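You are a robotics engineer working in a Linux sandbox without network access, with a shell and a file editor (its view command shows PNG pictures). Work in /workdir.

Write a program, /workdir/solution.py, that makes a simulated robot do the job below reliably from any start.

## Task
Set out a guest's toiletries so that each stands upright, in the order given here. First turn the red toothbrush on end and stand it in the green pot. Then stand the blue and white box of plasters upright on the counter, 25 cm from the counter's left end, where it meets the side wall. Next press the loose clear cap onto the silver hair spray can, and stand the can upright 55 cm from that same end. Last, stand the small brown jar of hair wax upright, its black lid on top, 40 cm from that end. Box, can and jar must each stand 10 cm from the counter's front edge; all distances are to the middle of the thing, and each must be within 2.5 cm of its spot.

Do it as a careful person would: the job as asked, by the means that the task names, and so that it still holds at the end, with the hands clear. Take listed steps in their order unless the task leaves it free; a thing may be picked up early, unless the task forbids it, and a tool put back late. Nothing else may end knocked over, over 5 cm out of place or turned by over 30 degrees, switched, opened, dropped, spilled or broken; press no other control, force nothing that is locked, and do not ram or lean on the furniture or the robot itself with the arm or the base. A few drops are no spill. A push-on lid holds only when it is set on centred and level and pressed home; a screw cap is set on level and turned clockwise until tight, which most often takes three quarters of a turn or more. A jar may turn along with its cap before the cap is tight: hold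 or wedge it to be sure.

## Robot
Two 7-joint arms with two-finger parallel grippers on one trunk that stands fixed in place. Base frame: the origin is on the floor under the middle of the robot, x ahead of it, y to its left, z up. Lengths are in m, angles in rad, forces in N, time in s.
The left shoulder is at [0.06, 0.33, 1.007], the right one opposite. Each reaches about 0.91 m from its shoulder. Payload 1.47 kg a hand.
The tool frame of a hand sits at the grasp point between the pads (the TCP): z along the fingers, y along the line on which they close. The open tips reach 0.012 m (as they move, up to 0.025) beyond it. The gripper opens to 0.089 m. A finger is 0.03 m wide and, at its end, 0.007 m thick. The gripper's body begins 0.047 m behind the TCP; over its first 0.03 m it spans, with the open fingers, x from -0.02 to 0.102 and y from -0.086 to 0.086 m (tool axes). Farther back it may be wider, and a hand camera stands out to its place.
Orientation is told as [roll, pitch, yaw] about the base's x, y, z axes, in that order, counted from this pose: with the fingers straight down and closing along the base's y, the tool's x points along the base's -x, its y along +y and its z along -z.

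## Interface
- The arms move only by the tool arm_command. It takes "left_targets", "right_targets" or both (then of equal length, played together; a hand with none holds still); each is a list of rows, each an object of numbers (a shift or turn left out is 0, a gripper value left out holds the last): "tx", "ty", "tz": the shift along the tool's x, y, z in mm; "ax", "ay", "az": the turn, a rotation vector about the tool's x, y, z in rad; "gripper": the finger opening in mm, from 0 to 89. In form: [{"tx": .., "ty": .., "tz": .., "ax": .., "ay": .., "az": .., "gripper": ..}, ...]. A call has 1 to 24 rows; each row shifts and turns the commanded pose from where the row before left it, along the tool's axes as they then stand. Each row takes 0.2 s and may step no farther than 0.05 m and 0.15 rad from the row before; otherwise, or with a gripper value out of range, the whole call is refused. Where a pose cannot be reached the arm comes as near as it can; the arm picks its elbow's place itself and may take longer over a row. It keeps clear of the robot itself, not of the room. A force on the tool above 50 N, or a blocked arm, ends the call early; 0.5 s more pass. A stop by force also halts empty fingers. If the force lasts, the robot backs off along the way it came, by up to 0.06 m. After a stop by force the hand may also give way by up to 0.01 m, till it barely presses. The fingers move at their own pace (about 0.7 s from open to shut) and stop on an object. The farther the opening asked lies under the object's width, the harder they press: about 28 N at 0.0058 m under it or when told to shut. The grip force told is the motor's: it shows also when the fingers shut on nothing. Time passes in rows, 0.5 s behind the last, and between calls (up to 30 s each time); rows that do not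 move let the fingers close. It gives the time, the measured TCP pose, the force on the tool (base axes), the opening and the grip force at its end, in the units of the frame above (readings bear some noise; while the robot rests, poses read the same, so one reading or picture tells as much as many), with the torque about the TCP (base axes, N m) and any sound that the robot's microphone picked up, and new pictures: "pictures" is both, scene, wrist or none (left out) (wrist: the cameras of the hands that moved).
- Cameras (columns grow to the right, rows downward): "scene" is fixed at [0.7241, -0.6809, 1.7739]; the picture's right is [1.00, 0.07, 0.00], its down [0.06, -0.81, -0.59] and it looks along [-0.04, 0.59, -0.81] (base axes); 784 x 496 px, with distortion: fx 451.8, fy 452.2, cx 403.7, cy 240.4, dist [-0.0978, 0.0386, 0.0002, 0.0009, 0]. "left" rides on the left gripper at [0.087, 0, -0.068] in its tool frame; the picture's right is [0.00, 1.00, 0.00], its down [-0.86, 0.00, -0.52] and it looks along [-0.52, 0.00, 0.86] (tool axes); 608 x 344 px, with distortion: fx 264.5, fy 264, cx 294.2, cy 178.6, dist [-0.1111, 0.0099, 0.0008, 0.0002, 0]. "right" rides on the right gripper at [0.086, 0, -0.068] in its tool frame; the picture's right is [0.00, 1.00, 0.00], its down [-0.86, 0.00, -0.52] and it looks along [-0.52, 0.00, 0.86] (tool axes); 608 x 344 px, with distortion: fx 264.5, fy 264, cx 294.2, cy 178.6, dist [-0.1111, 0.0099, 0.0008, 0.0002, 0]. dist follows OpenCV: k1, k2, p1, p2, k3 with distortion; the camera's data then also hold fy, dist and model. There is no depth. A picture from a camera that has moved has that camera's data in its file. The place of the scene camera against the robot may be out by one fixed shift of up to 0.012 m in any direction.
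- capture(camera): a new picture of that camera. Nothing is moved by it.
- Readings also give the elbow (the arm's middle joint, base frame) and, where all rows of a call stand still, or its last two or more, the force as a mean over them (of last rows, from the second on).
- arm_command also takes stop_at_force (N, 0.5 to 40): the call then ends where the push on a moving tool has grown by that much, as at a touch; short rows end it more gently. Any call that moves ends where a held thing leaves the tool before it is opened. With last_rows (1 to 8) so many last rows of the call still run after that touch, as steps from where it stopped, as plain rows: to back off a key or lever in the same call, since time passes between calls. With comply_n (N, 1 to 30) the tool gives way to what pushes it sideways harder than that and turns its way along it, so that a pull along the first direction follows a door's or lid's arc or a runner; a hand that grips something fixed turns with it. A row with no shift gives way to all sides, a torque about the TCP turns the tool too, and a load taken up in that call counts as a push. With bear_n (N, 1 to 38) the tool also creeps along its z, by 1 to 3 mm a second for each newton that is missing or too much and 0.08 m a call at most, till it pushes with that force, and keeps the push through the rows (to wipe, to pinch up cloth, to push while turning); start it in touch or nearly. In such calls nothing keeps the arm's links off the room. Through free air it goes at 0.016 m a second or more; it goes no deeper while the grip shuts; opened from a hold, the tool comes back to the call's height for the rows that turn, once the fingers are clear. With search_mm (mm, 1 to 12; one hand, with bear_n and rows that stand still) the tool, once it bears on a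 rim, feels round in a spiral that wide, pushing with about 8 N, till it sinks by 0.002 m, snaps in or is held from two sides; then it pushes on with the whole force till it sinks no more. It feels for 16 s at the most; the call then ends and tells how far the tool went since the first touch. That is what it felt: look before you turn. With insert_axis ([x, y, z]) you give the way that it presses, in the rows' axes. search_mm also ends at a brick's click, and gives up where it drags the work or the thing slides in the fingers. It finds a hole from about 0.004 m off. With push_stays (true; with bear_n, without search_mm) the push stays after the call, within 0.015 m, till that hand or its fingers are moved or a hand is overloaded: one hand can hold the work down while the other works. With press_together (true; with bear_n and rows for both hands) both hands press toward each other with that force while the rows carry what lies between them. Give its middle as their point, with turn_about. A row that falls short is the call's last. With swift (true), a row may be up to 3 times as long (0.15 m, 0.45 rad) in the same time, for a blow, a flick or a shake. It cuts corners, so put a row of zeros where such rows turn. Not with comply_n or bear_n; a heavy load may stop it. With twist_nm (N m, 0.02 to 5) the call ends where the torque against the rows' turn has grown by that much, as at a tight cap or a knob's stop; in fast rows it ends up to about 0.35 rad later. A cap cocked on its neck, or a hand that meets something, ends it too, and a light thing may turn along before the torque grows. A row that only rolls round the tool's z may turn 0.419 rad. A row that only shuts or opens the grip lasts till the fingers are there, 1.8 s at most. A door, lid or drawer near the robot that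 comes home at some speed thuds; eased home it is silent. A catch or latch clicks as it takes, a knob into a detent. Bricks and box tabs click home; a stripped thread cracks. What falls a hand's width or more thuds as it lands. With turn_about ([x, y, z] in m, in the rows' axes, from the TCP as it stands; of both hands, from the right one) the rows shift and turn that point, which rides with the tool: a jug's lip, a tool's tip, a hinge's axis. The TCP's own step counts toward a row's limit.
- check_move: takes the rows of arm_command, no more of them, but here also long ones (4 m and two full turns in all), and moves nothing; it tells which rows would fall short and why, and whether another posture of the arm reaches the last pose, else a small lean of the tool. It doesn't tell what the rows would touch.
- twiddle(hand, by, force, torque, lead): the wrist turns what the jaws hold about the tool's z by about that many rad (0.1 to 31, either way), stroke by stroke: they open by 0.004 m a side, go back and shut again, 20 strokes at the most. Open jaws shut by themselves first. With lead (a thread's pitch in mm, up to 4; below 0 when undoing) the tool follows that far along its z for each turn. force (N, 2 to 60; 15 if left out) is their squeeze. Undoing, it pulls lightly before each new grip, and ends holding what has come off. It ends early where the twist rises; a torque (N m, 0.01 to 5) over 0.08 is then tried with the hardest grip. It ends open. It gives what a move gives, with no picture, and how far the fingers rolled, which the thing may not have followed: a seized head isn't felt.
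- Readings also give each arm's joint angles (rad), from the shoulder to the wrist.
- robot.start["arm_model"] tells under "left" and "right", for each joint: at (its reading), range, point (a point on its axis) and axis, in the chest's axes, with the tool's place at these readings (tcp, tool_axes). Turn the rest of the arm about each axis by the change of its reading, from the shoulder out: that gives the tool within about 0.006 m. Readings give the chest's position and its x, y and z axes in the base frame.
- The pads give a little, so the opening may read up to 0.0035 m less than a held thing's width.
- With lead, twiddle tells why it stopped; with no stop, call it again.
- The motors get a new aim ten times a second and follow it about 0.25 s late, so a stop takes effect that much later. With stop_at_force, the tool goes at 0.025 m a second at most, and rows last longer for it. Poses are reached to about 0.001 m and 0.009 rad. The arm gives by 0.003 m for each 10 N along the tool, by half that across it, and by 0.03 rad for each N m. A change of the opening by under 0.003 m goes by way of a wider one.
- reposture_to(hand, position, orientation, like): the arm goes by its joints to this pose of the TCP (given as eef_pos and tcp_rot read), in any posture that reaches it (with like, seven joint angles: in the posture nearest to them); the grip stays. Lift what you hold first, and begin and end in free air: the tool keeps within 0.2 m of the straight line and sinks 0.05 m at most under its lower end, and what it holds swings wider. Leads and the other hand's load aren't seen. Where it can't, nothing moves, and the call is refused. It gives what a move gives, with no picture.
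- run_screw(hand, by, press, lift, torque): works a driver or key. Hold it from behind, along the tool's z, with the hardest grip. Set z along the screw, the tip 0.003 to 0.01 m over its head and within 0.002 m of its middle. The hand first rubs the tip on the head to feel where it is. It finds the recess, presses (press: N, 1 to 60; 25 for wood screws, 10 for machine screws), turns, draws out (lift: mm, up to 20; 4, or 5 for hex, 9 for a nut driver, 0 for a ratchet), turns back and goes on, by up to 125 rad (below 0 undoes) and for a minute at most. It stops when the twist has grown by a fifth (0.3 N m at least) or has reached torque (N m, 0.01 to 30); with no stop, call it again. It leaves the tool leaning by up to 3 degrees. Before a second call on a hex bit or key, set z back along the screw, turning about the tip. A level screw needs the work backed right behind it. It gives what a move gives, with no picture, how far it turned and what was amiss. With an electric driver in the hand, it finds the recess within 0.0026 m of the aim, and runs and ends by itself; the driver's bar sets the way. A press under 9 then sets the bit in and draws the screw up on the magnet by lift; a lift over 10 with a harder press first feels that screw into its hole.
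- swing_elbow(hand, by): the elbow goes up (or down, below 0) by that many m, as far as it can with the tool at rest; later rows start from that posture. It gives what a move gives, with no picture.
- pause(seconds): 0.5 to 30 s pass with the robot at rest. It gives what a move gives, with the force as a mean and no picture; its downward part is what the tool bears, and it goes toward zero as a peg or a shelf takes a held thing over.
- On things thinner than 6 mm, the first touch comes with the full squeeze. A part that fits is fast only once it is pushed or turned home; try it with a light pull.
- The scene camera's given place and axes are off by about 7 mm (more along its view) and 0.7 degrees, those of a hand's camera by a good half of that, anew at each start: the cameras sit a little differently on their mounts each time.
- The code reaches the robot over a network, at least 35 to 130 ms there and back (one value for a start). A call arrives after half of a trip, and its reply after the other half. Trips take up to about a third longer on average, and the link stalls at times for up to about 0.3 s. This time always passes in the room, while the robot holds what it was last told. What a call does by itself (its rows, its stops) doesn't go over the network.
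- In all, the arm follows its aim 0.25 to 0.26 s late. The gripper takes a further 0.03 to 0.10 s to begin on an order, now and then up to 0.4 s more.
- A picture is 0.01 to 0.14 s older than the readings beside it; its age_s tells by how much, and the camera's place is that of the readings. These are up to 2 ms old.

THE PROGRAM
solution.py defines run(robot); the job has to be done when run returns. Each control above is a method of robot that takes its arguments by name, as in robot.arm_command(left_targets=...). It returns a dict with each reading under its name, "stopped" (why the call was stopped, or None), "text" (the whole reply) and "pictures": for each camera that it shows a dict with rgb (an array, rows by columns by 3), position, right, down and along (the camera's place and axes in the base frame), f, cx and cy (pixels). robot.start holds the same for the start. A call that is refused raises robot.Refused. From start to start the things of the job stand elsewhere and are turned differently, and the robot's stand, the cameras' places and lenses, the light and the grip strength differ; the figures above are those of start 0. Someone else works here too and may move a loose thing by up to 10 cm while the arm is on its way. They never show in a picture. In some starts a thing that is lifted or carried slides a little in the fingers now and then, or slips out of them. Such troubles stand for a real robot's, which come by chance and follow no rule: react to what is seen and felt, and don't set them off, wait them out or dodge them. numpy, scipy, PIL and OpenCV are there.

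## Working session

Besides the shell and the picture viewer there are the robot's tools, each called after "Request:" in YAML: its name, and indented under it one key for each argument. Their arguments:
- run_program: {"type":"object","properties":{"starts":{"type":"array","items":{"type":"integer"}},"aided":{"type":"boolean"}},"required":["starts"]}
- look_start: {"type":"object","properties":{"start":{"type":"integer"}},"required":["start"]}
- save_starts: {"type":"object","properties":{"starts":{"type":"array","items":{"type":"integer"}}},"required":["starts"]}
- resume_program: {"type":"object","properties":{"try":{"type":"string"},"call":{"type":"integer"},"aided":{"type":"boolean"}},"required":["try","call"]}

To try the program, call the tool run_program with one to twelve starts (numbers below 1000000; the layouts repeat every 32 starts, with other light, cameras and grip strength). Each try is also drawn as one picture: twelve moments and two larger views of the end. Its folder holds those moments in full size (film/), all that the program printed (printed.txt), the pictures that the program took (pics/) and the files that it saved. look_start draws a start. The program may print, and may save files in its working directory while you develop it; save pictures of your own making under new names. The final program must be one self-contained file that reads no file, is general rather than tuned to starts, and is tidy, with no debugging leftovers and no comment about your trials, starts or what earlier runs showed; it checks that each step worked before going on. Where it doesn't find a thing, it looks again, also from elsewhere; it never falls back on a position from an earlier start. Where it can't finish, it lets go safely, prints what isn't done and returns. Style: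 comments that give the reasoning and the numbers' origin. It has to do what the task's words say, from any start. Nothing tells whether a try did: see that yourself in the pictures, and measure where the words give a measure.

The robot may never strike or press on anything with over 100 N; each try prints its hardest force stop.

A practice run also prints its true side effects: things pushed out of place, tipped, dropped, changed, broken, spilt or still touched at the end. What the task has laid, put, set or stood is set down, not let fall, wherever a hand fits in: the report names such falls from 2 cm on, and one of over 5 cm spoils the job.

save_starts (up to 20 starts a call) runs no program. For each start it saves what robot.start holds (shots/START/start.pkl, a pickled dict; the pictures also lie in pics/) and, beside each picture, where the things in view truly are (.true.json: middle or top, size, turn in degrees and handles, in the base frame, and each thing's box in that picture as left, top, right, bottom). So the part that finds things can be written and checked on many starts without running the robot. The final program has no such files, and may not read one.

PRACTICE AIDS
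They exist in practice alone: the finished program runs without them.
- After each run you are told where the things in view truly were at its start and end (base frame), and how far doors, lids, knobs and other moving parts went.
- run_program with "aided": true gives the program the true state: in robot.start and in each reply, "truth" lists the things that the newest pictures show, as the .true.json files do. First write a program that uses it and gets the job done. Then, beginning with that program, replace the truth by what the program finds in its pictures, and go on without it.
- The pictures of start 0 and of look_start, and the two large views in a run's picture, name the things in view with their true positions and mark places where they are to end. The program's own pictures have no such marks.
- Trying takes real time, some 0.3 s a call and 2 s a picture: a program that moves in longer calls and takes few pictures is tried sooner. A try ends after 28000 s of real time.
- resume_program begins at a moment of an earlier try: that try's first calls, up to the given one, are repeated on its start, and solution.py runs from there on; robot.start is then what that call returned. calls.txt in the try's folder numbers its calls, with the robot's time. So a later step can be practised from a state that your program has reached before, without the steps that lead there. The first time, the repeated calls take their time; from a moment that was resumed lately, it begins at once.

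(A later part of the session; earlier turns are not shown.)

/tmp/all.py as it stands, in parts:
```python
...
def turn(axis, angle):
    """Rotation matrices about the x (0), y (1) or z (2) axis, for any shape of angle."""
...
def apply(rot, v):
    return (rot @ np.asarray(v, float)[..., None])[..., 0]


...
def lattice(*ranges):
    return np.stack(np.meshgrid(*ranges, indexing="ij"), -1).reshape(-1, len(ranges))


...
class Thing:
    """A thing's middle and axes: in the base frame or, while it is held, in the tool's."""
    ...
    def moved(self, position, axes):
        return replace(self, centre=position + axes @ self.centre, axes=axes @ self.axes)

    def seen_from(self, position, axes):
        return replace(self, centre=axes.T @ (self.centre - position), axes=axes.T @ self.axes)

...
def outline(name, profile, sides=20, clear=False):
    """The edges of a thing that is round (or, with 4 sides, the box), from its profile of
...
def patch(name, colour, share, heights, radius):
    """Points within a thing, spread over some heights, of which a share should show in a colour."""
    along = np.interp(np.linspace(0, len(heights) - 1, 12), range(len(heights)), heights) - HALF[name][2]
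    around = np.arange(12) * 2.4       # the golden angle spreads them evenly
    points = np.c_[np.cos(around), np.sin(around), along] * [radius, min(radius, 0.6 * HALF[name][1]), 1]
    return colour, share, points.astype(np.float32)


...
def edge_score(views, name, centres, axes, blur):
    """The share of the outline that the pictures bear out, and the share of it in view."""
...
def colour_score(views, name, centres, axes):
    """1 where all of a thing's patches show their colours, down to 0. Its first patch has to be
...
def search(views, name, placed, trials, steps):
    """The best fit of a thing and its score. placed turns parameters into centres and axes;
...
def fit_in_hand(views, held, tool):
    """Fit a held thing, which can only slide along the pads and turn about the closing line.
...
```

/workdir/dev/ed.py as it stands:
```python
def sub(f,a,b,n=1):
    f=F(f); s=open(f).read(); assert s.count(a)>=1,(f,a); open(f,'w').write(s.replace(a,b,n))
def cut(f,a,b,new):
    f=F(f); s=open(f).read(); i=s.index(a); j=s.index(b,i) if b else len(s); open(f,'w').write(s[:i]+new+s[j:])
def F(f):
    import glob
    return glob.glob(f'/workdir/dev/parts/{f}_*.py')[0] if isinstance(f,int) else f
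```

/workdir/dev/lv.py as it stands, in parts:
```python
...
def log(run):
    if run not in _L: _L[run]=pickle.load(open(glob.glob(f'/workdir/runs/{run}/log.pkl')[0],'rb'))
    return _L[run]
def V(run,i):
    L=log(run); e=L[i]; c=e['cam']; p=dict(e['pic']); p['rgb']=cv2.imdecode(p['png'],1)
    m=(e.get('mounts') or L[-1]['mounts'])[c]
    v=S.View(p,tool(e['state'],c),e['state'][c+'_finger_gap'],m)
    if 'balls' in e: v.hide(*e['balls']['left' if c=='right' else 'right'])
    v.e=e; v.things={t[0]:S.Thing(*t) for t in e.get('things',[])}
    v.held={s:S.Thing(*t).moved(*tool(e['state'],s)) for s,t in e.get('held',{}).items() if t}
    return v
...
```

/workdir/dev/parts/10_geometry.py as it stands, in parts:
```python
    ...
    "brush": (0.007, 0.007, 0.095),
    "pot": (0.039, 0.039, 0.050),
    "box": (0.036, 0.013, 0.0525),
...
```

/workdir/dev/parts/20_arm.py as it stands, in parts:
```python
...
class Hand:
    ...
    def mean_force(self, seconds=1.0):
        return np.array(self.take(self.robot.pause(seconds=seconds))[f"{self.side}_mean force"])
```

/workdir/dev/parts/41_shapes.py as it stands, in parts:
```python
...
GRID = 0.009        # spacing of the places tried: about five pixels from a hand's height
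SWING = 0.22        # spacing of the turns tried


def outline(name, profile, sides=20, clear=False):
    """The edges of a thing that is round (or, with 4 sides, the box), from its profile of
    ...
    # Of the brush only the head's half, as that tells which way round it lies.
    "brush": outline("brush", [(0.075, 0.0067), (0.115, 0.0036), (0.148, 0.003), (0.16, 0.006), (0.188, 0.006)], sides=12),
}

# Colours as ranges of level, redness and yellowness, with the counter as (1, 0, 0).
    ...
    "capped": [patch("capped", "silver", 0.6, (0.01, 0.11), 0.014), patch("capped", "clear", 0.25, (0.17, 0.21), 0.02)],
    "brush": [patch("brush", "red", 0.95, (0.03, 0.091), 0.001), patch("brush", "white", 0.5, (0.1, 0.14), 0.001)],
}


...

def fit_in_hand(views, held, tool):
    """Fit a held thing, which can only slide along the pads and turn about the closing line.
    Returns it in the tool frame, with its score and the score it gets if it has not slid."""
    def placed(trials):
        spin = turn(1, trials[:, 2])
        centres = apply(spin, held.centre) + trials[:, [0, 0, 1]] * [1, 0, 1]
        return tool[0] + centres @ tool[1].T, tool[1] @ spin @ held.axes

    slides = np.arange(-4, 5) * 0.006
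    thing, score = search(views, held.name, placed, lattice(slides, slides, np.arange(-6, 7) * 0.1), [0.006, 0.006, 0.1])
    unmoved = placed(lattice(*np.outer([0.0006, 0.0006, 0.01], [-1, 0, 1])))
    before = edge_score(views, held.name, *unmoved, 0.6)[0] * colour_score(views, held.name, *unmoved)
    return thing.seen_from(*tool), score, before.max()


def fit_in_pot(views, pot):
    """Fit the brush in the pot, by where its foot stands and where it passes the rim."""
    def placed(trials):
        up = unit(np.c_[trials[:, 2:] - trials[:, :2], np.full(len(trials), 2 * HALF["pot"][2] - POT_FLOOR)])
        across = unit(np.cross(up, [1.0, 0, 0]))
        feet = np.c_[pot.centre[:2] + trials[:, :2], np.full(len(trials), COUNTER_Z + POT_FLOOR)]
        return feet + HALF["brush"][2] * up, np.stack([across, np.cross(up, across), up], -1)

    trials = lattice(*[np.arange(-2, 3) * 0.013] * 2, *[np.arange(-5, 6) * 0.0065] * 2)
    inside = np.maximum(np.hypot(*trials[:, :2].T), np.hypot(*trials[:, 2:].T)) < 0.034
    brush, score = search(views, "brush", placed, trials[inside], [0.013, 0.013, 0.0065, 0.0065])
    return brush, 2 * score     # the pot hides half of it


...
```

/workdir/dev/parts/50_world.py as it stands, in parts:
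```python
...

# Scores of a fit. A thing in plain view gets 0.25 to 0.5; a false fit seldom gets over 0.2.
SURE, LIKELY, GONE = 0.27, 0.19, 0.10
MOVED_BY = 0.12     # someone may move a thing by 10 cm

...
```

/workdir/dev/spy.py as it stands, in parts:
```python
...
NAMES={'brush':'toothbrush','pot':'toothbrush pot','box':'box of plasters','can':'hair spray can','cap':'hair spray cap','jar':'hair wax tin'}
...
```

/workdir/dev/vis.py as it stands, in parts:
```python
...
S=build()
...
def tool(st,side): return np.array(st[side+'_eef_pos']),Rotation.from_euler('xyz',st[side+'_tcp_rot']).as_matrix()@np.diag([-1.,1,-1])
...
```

View /tmp/v.png

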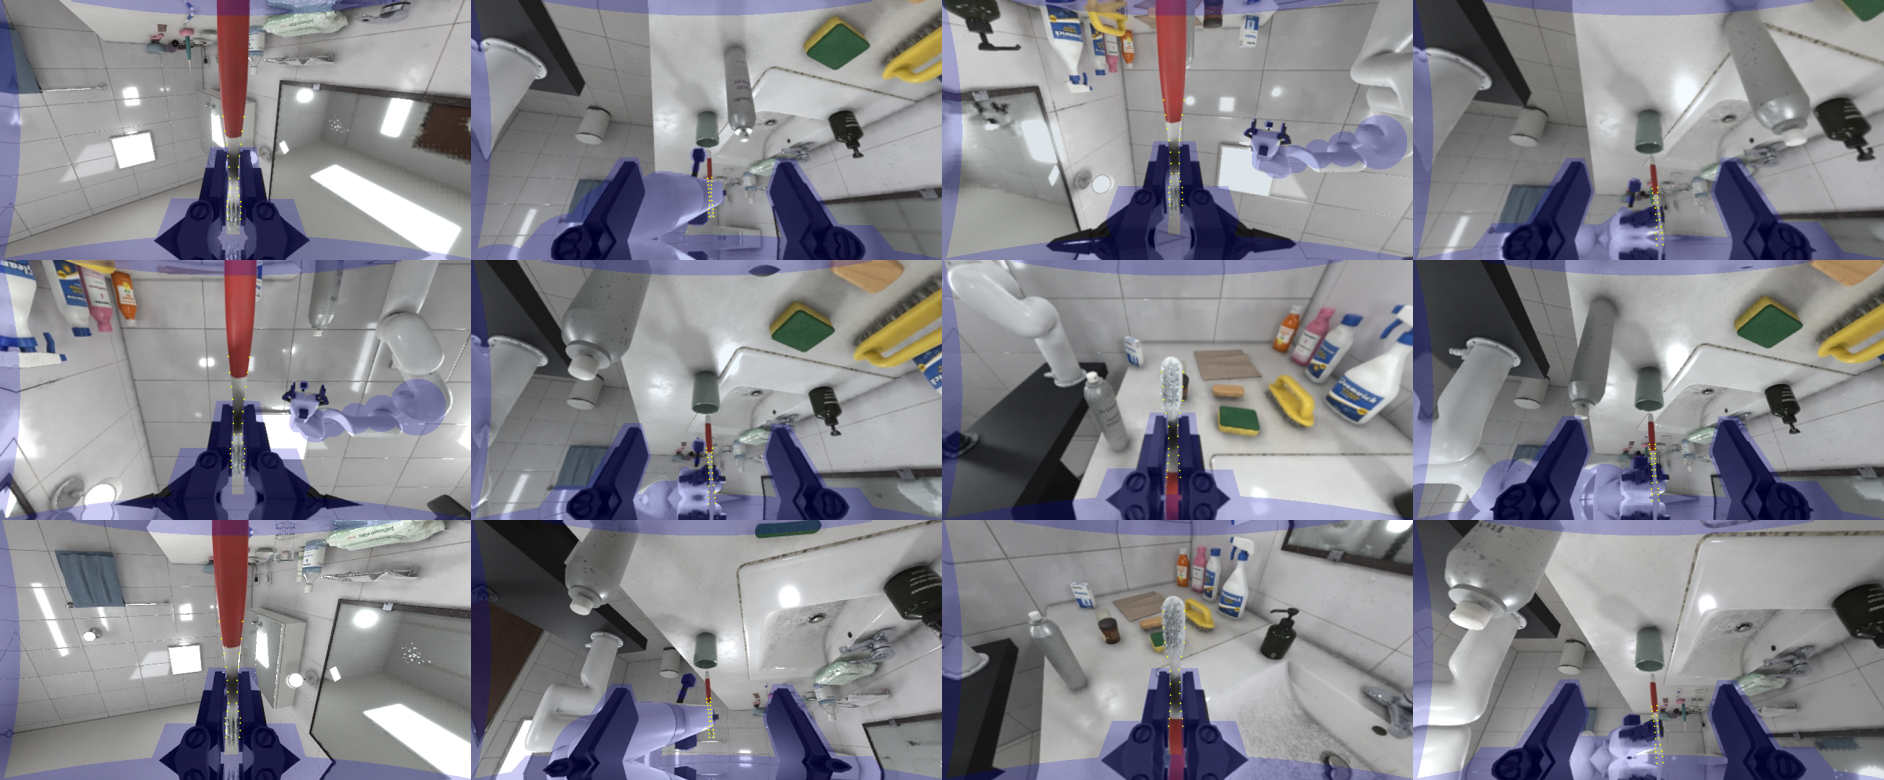

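```bash
cd /workdir/dev && export OMP_NUM_THREADS=1 OPENBLAS_NUM_THREADS=1 && python - <<'E'
from ed import *
sub(10,'''    "pot": (0.039''','''    "handle": (0.007, 0.007, 0.095),    # the brush again, as it is known while its head is in the hand
    "pot": (0.039''')
sub(41,'''(0.188, 0.006)], sides=12),
''','''(0.188, 0.006)], sides=12),
    "handle": outline("handle", [(0.027, 0.0068), (0.055, 0.0076), (0.075, 0.0067), (0.093, 0.0052)], sides=12),
''')
sub(41,'''patch("brush", "white", 0.5, (0.1, 0.14), 0.001)],
''','''patch("brush", "white", 0.5, (0.1, 0.14), 0.001)],
    "handle": [patch("handle", "red", 0.95, (0.029, 0.091), 0.001)],
''')
cut(41,'def fit_in_hand','def fit_in_pot','''def fit_in_hand(views, held, tool):
    """Fit a held thing, which can only slide along the pads and turn about the closing line.
    Returns it in the tool frame, and its score. Each freedom has to earn a better score."""
    def placed(trials):
        spin = turn(1, trials[:, 2:].sum(1))
        centres = apply(spin, held.centre) + trials[:, [0, 0, 1]] * [1, 0, 1]
        return tool[0] + centres @ tool[1].T, tool[1] @ spin @ held.axes

    name = "handle" if held.name == "brush" else held.name
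    unmoved = placed(lattice(*np.outer([0.0006, 0.0006], [-1, 0, 1])))
    score = np.max(edge_score(views, name, *unmoved, 0.6)[0] * colour_score(views, name, *unmoved))
    best, slides = held, np.arange(-5, 6) * 0.005
    for ranges, gain in (([slides, slides], 1.1), ([slides, slides, np.arange(-14, 15) * 0.1], 1.3)):
        fit, better = search(views, name, placed, lattice(*ranges), [0.005, 0.005, 0.1][:len(ranges)])
        if better > max(gain * score, GONE):
            best, score = replace(fit.seen_from(*tool), name=held.name), better
    return best, score


''')
sub(41,'''SWING = 0.22        # spacing of the turns tried
''','''SWING = 0.22        # spacing of the turns tried
# Scores of a fit. A thing in plain view gets 0.25 to 0.5; a false fit seldom gets over 0.2.
SURE, LIKELY, GONE = 0.27, 0.19, 0.10
''')
sub(50,'''# Scores of a fit. A thing in plain view gets 0.25 to 0.5; a false fit seldom gets over 0.2.
SURE, LIKELY, GONE = 0.27, 0.19, 0.10
''','')
E
cat > t_hand.py <<'E'
from lv import *
import time
rng=np.random.default_rng(0); which=sys.argv[1]
for run in sorted(os.path.basename(p) for p in glob.glob('/workdir/runs/01[2-9]*')):
    L=log(run); idx=[i for i,e in enumerate(L) if any(t and t[0]==which for t in e.get('held',{}).values())]
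    if not idx: continue
    side=[s for s,t in L[idx[0]]['held'].items() if t][0]; own=V(run,idx[0]); assert own.e['cam']==side
    vs=[own]
    if which=='brush': vs.append(V(run,idx[2] if len(idx)>2 and L[idx[2]]['n']<=L[idx[0]]['n']+4 and L[idx[2]]['cam']!=side else idx[1]))
    tl=tool(own.e['state'],side); held=S.Thing(*own.e['held'][side]); T=np.array(own.e['truth'][NAMES[which]]['centre']); out=[]
    for k in range(5):
        a=0 if k<3 else rng.uniform(-1,1)*(1 if which=='brush' else .3); d=rng.uniform(-1,1,3)*[.012,0,.015]*(k>0)
        h=held.moved(d,S.turn(1,a)); t0=time.time(); f,s=S.fit_in_hand(vs,h,tl); w=f.moved(*tl)
        out.append(f"{s:.2f} e{np.linalg.norm(w.centre-T)*1000:4.1f} xy{np.linalg.norm((w.centre-T)[:2])*1000:4.1f} a{np.arcsin(np.cross(held.up,f.up)[1]):5.2f}")
    print(run[-9:],' | '.join(out),f'{time.time()-t0:.1f}s')
E
sed -i '1a import os' t_hand.py; python t_hand.py brush & python t_hand.py cap > /tmp/cap.txt; wait; cat /tmp/cap.txt
```

```text
2_start41 0.61 e 2.9 xy 2.0 a 0.00 | 0.65 e11.2 xy 8.7 a-0.00 | 0.60 e 3.0 xy 2.9 a 0.00 | 0.66 e 3.8 xy 2.2 a-0.12 | 0.66 e11.8 xy 9.6 a 0.05 0.3s
2_start42 0.65 e 2.9 xy 2.5 a 0.00 | 0.65 e 2.2 xy 2.2 a 0.00 | 0.65 e 2.5 xy 2.4 a 0.00 | 0.66 e 3.3 xy 3.3 a 0.03 | 0.66 e 3.2 xy 3.1 a 0.02 0.3s
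2_start43 0.51 e 3.3 xy 2.3 a 0.00 | 0.53 e 6.7 xy 4.8 a-0.00 | 0.53 e 6.8 xy 4.9 a-0.00 | 0.46 e14.1 xy 7.0 a-0.32 | 0.54 e14.2 xy13.1 a 0.25 0.3s
2_start44 0.70 e 2.8 xy 2.0 a 0.00 | 0.70 e 1.8 xy 1.5 a-0.00 | 0.70 e 1.8 xy 1.5 a-0.00 | 0.71 e 2.5 xy 2.4 a 0.03 | 0.71 e 2.4 xy 2.3 a 0.03 0.3s
3_start41 0.71 e 2.3 xy 2.3 a 0.00 | 0.72 e 2.1 xy 1.8 a 0.00 | 0.66 e 5.8 xy 5.8 a 0.00 | 0.73 e12.0 xy10.5 a 0.15 | 0.69 e 0.5 xy 0.3 a-0.01 0.2s
3_start42 0.66 e 2.1 xy 2.0 a 0.00 | 0.66 e 3.2 xy 2.9 a 0.00 | 0.66 e 3.1 xy 2.9 a 0.00 | 0.66 e 2.7 xy 2.4 a-0.02 | 0.66 e 2.9 xy 2.7 a-0.01 0.2s
3_start45 0.77 e 3.3 xy 1.9 a 0.00 | 0.81 e 1.5 xy 0.9 a-0.00 | 0.81 e 1.6 xy 0.9 a-0.00 | 0.81 e 1.6 xy 0.9 a-0.00 | 0.81 e 1.5 xy 0.6 a 0.03 0.3s
3_start46 0.73 e 2.6 xy 2.5 a 0.00 | 0.75 e 0.9 xy 0.9 a 0.00 | 0.75 e 0.9 xy 0.9 a 0.00 | 0.76 e 0.6 xy 0.5 a 0.04 | 0.76 e 0.5 xy 0.5 a 0.03 0.3s
3_start47 0.74 e 2.2 xy 2.1 a 0.00 | 0.74 e 3.2 xy 1.2 a-0.00 | 0.74 e 3.3 xy 1.2 a-0.00 | 0.74 e 2.8 xy 0.2 a-0.05 | 0.74 e 2.9 xy 0.0 a-0.04 0.3s
3_start48 0.78 e 4.5 xy 4.4 a 0.00 | 0.78 e 4.5 xy 4.3 a 0.00 | 0.78 e 4.6 xy 4.4 a 0.00 | 0.76 e 5.2 xy 4.9 a-0.02 | 0.79 e 3.9 xy 3.6 a 0.03 0.3s
2_start41 0.11 e 0.9 xy 0.9 a 0.00 | 0.11 e 1.0 xy 0.9 a 0.00 | 0.11 e 0.9 xy 0.9 a 0.00 | 0.13 e 0.8 xy 0.5 a 0.04 | 0.13 e 0.9 xy 0.5 a 0.04 0.2s
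2_start42 0.22 e 1.2 xy 0.2 a 0.00 | 0.22 e 1.2 xy 0.1 a 0.00 | 0.22 e 1.2 xy 0.1 a 0.00 | 0.22 e 0.9 xy 0.1 a 0.00 | 0.22 e 1.1 xy 0.1 a 0.00 0.3s
2_start43 0.19 e 0.3 xy 0.3 a 0.00 | 0.19 e 0.8 xy 0.3 a 0.00 | 0.19 e 1.0 xy 0.3 a 0.00 | 0.18 e 4.0 xy 3.2 a-0.10 | 0.22 e 0.5 xy 0.4 a 0.01 0.3s
2_start44 0.20 e 0.7 xy 0.7 a 0.00 | 0.20 e 0.9 xy 0.8 a-0.00 | 0.20 e 1.1 xy 0.9 a-0.00 | 0.19 e 3.0 xy 2.9 a-0.06 | 0.19 e 4.9 xy 4.0 a-0.12 0.4s
3_start41 0.17 e 0.2 xy 0.2 a 0.00 | 0.18 e 0.7 xy 0.7 a 0.00 | 0.18 e 0.7 xy 0.7 a 0.00 | 0.22 e 0.5 xy 0.5 a 0.02 | 0.22 e 0.5 xy 0.4 a 0.02 0.3s
3_start42 0.18 e 0.5 xy 0.5 a 0.00 | 0.19 e 0.5 xy 0.5 a 0.00 | 0.19 e 0.5 xy 0.5 a 0.00 | 0.19 e 2.7 xy 0.5 a-0.03 | 0.19 e 2.6 xy 0.5 a-0.03 0.3s
3_start45 0.16 e 0.4 xy 0.4 a 0.00 | 0.17 e 0.2 xy 0.2 a-0.00 | 0.17 e 0.6 xy 0.4 a-0.00 | 0.18 e 5.0 xy 0.7 a 0.13 | 0.18 e 0.4 xy 0.3 a 0.01 0.3s
3_start46 0.16 e 0.9 xy 0.1 a 0.00 | 0.16 e 1.0 xy 0.1 a 0.00 | 0.16 e 0.9 xy 0.1 a 0.00 | 0.17 e 0.7 xy 0.6 a-0.01 | 0.17 e18.7 xy17.2 a-0.46 0.4s
3_start48 0.24 e 1.0 xy 0.8 a 0.00 | 0.25 e 1.1 xy 0.8 a 0.00 | 0.25 e 1.0 xy 0.8 a 0.00 | 0.25 e 1.1 xy 0.9 a 0.00 | 0.25 e 1.0 xy 0.8 a 0.00 0.3s
```

```bash
cd /workdir/dev && grep -h 'mean force' ../runs/01[23]*/log.txt | awk '{$1="";$2="";printf "%s;", $0}' | sed 's/ *[0-9.]*\] *mean force//g; s/mean force//g' ; echo; grep -h 'feel 16\|feel 3 ' ../runs/01[23]*/log.txt | cut -c1-120; grep -h -B3 'left the tool' ../runs/*/log.txt | cut -c1-170 | head -30
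```

```text
   [-0.02, 0.02, -0.1]; [0.06, 0.13, 0.0];   [-0.02, -0.01, -0.05];   [-0.06, -0.15, -1.85]; [-0.05, -0.15, -0.22]; [0.13, 0.04, -1.88]; [-0.01, 0.09, -0.14]; [0.09, -0.19, -1.63]; [0.08, 0.02, -0.04]; [0.18, 0.12, -1.9];   [0.0, -0.01, -0.24];   [-0.01, 0.1, -1.93]; [0.18, -0.2, -0.19]; [-0.14, 0.0, -1.63];
[125  247.2]    feel 3 True short of aim [0.1, -1.1, 7.8] F [0.2, -0.3, -0.1] gap 0.0509
[126  250.7]    feel 16 False short of aim [1.3, -0.8, 12.6] F [-0.2, 0.9, 14.1] gap 0.0509
[ 82  175.6]    feel 3 True short of aim [-0.0, -1.1, 13.6] F [0.0, -0.1, 0.5] gap 0.051
[ 83  178.9]    feel 16 False short of aim [0.3, -0.8, 12.3] F [-1.6, -0.8, 13.2] gap 0.051
[106  201.9]    feel 3 True short of aim [-0.5, -0.1, 13.2] F [-0.8, 0.4, 0.0] gap 0.0514
[107  205.3]    feel 16 True short of aim [0.0, 0.5, 12.5] F [0.5, -0.3, 0.0] gap 0.0514
[ 84  163.6]    feel 3 True short of aim [0.9, 1.1, 12.9] F [0.9, -0.1, 0.6] gap 0.051
[ 85  166.9]    feel 16 True short of aim [-0.5, -1.1, 13.0] F [-0.6, 0.5, 0.6] gap 0.051
[ 81  165.6]    feel 3 True short of aim [-0.9, 0.5, 26.2] F [0.1, -0.1, -0.1] gap 0.0518
[ 82  169.8]    feel 16 True short of aim [0.4, -0.5, 20.3] F [-0.7, -0.8, 2.4] gap 0.0518
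[ 86  166.2]    feel 3 True short of aim [-0.1, -0.0, 26.0] F [-0.5, -0.1, 0.3] gap 0.0514
[ 87  169.4]    feel 16 True short of aim [0.7, -0.4, 20.8] F [-0.1, -0.9, 0.6] gap 0.0514
[109  195.6]    feel 3 True short of aim [0.5, -1.4, 26.2] F [-0.1, 0.0, 0.5] gap 0.0507
[110  198.7]    feel 16 True short of aim [0.2, 0.3, 20.7] F [0.0, 1.0, 1.6] gap 0.0507
[ 79  148.8]    feel 3 True short of aim [1.4, 0.3, 26.3] F [0.2, -0.3, 0.2] gap 0.0511
[ 80  151.9]    feel 16 True short of aim [-0.7, 0.2, 20.4] F [-0.9, -0.2, -0.3] gap 0.0511
brush grasp [ 0.43 -0.26  0.84  2.84 -0.17  0.  ] end [ 0.45 -0.1   0.96  2.09  1.4   0.  ] cost 4.7 3.9 clear 0.056 plan s 3.1
    around brush brush [0.474, -0.273, 0.824] tilt 11 yaw 163.0 [0.815, 0.834] (array([-37.,   2.,  30.]), 0.0002, 22.4)
  !! call 15 stop: stopped in row 3 (right hand): the held thing left the tool; the commanded pose is now the measured one
    lifted brush brush [0.474, -0.275, 0.824] tilt 0 yaw 163.0 [0.816, 0.833] (array([-37.,   1.,  36.]), 0.0002, 22.6)
    carried brush brush [0.474, -0.275, 0.824] tilt 0 yaw 163.0 [0.816, 0.833] (array([-37.,   1.,  36.]), 0.0002, 22.6)
  carry stopped stopped in row 3 (right hand): the held thing left the tool; the commanded pose is now the measured one
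--
    around brush brush [0.448, -0.154, 0.824] tilt 3 yaw 25.0 [0.816, 0.833] (array([-37.,   0.,  27.]), 0.0089, 28.2)
    lifted brush brush [0.448, -0.154, 0.842] tilt 3 yaw 25.0 [0.833, 0.851] (array([-37.,  -0.,  27.]), 0.0089, 27.4)
    carried brush brush [0.542, -0.417, 1.035] tilt 90 yaw 92.0 [0.94, 1.13] (array([-34.,   0.,  27.]), 0.0079, 28.8)
  !! call 24 stop: stopped in row 24 (right hand): the held thing left the tool; the commanded pose is now the measured one
--
[ 76  140.4]       fit n=1 v=1 d=0.37 s=0.34 can [604.0, -108.1, 918.5] up [0.0, 0.0, 1.0] x [1.0, 0.0, 0.0] err [-2.0, 1.9, 8.5] tilt 0 yaw -179.0
[ 76  140.4] !! TROUBLE the pot is not where it was
[ 77  146.1]   !! toothbrush moved [0.631, -0.349, 1.029] -> [0.56, -0.284, 0.823] tilt 96 yaw 33.0->60.0 hands [0.71 0.25]
[ 77  146.1]   !! stop: stopped in row 12 (right hand): the held thing left the tool; the commanded pose is now the measured one
--
[232  419.9]     view right 94 [0.47, -0.39, 0.85, -0.58, 0.35, 0.0]
[234  421.6]    feel 2 True short of aim [0.0, -0.0, 6.6] F [0.9, -0.6, 0.6] gap 0.0237
[236  423.6]   holding brush 0.0064 err [3.4, -6.2, 0.0] tilt 95 yaw 145.0
[238  427.7]   !! stop: stopped in row 7 (right hand): the held thing left the tool; the commanded pose is now the measured one
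--
[157  208.9]    feel 2 True short of aim [1.1, -0.1, 11.0] F [-0.1, -0.9, -0.2] gap 0.0298
[159  210.9]     view right 45 [0.47, -0.39, 0.84, -1.47, 0.0, 0.0]
[161  212.8]     view right 46 [0.47, -0.39, 0.86, -1.47, 0.0, 0.0]
[163  213.7]   !! stop: stopped in row 1 (right hand): the held thing left the tool; the commanded pose is now the measured one
```

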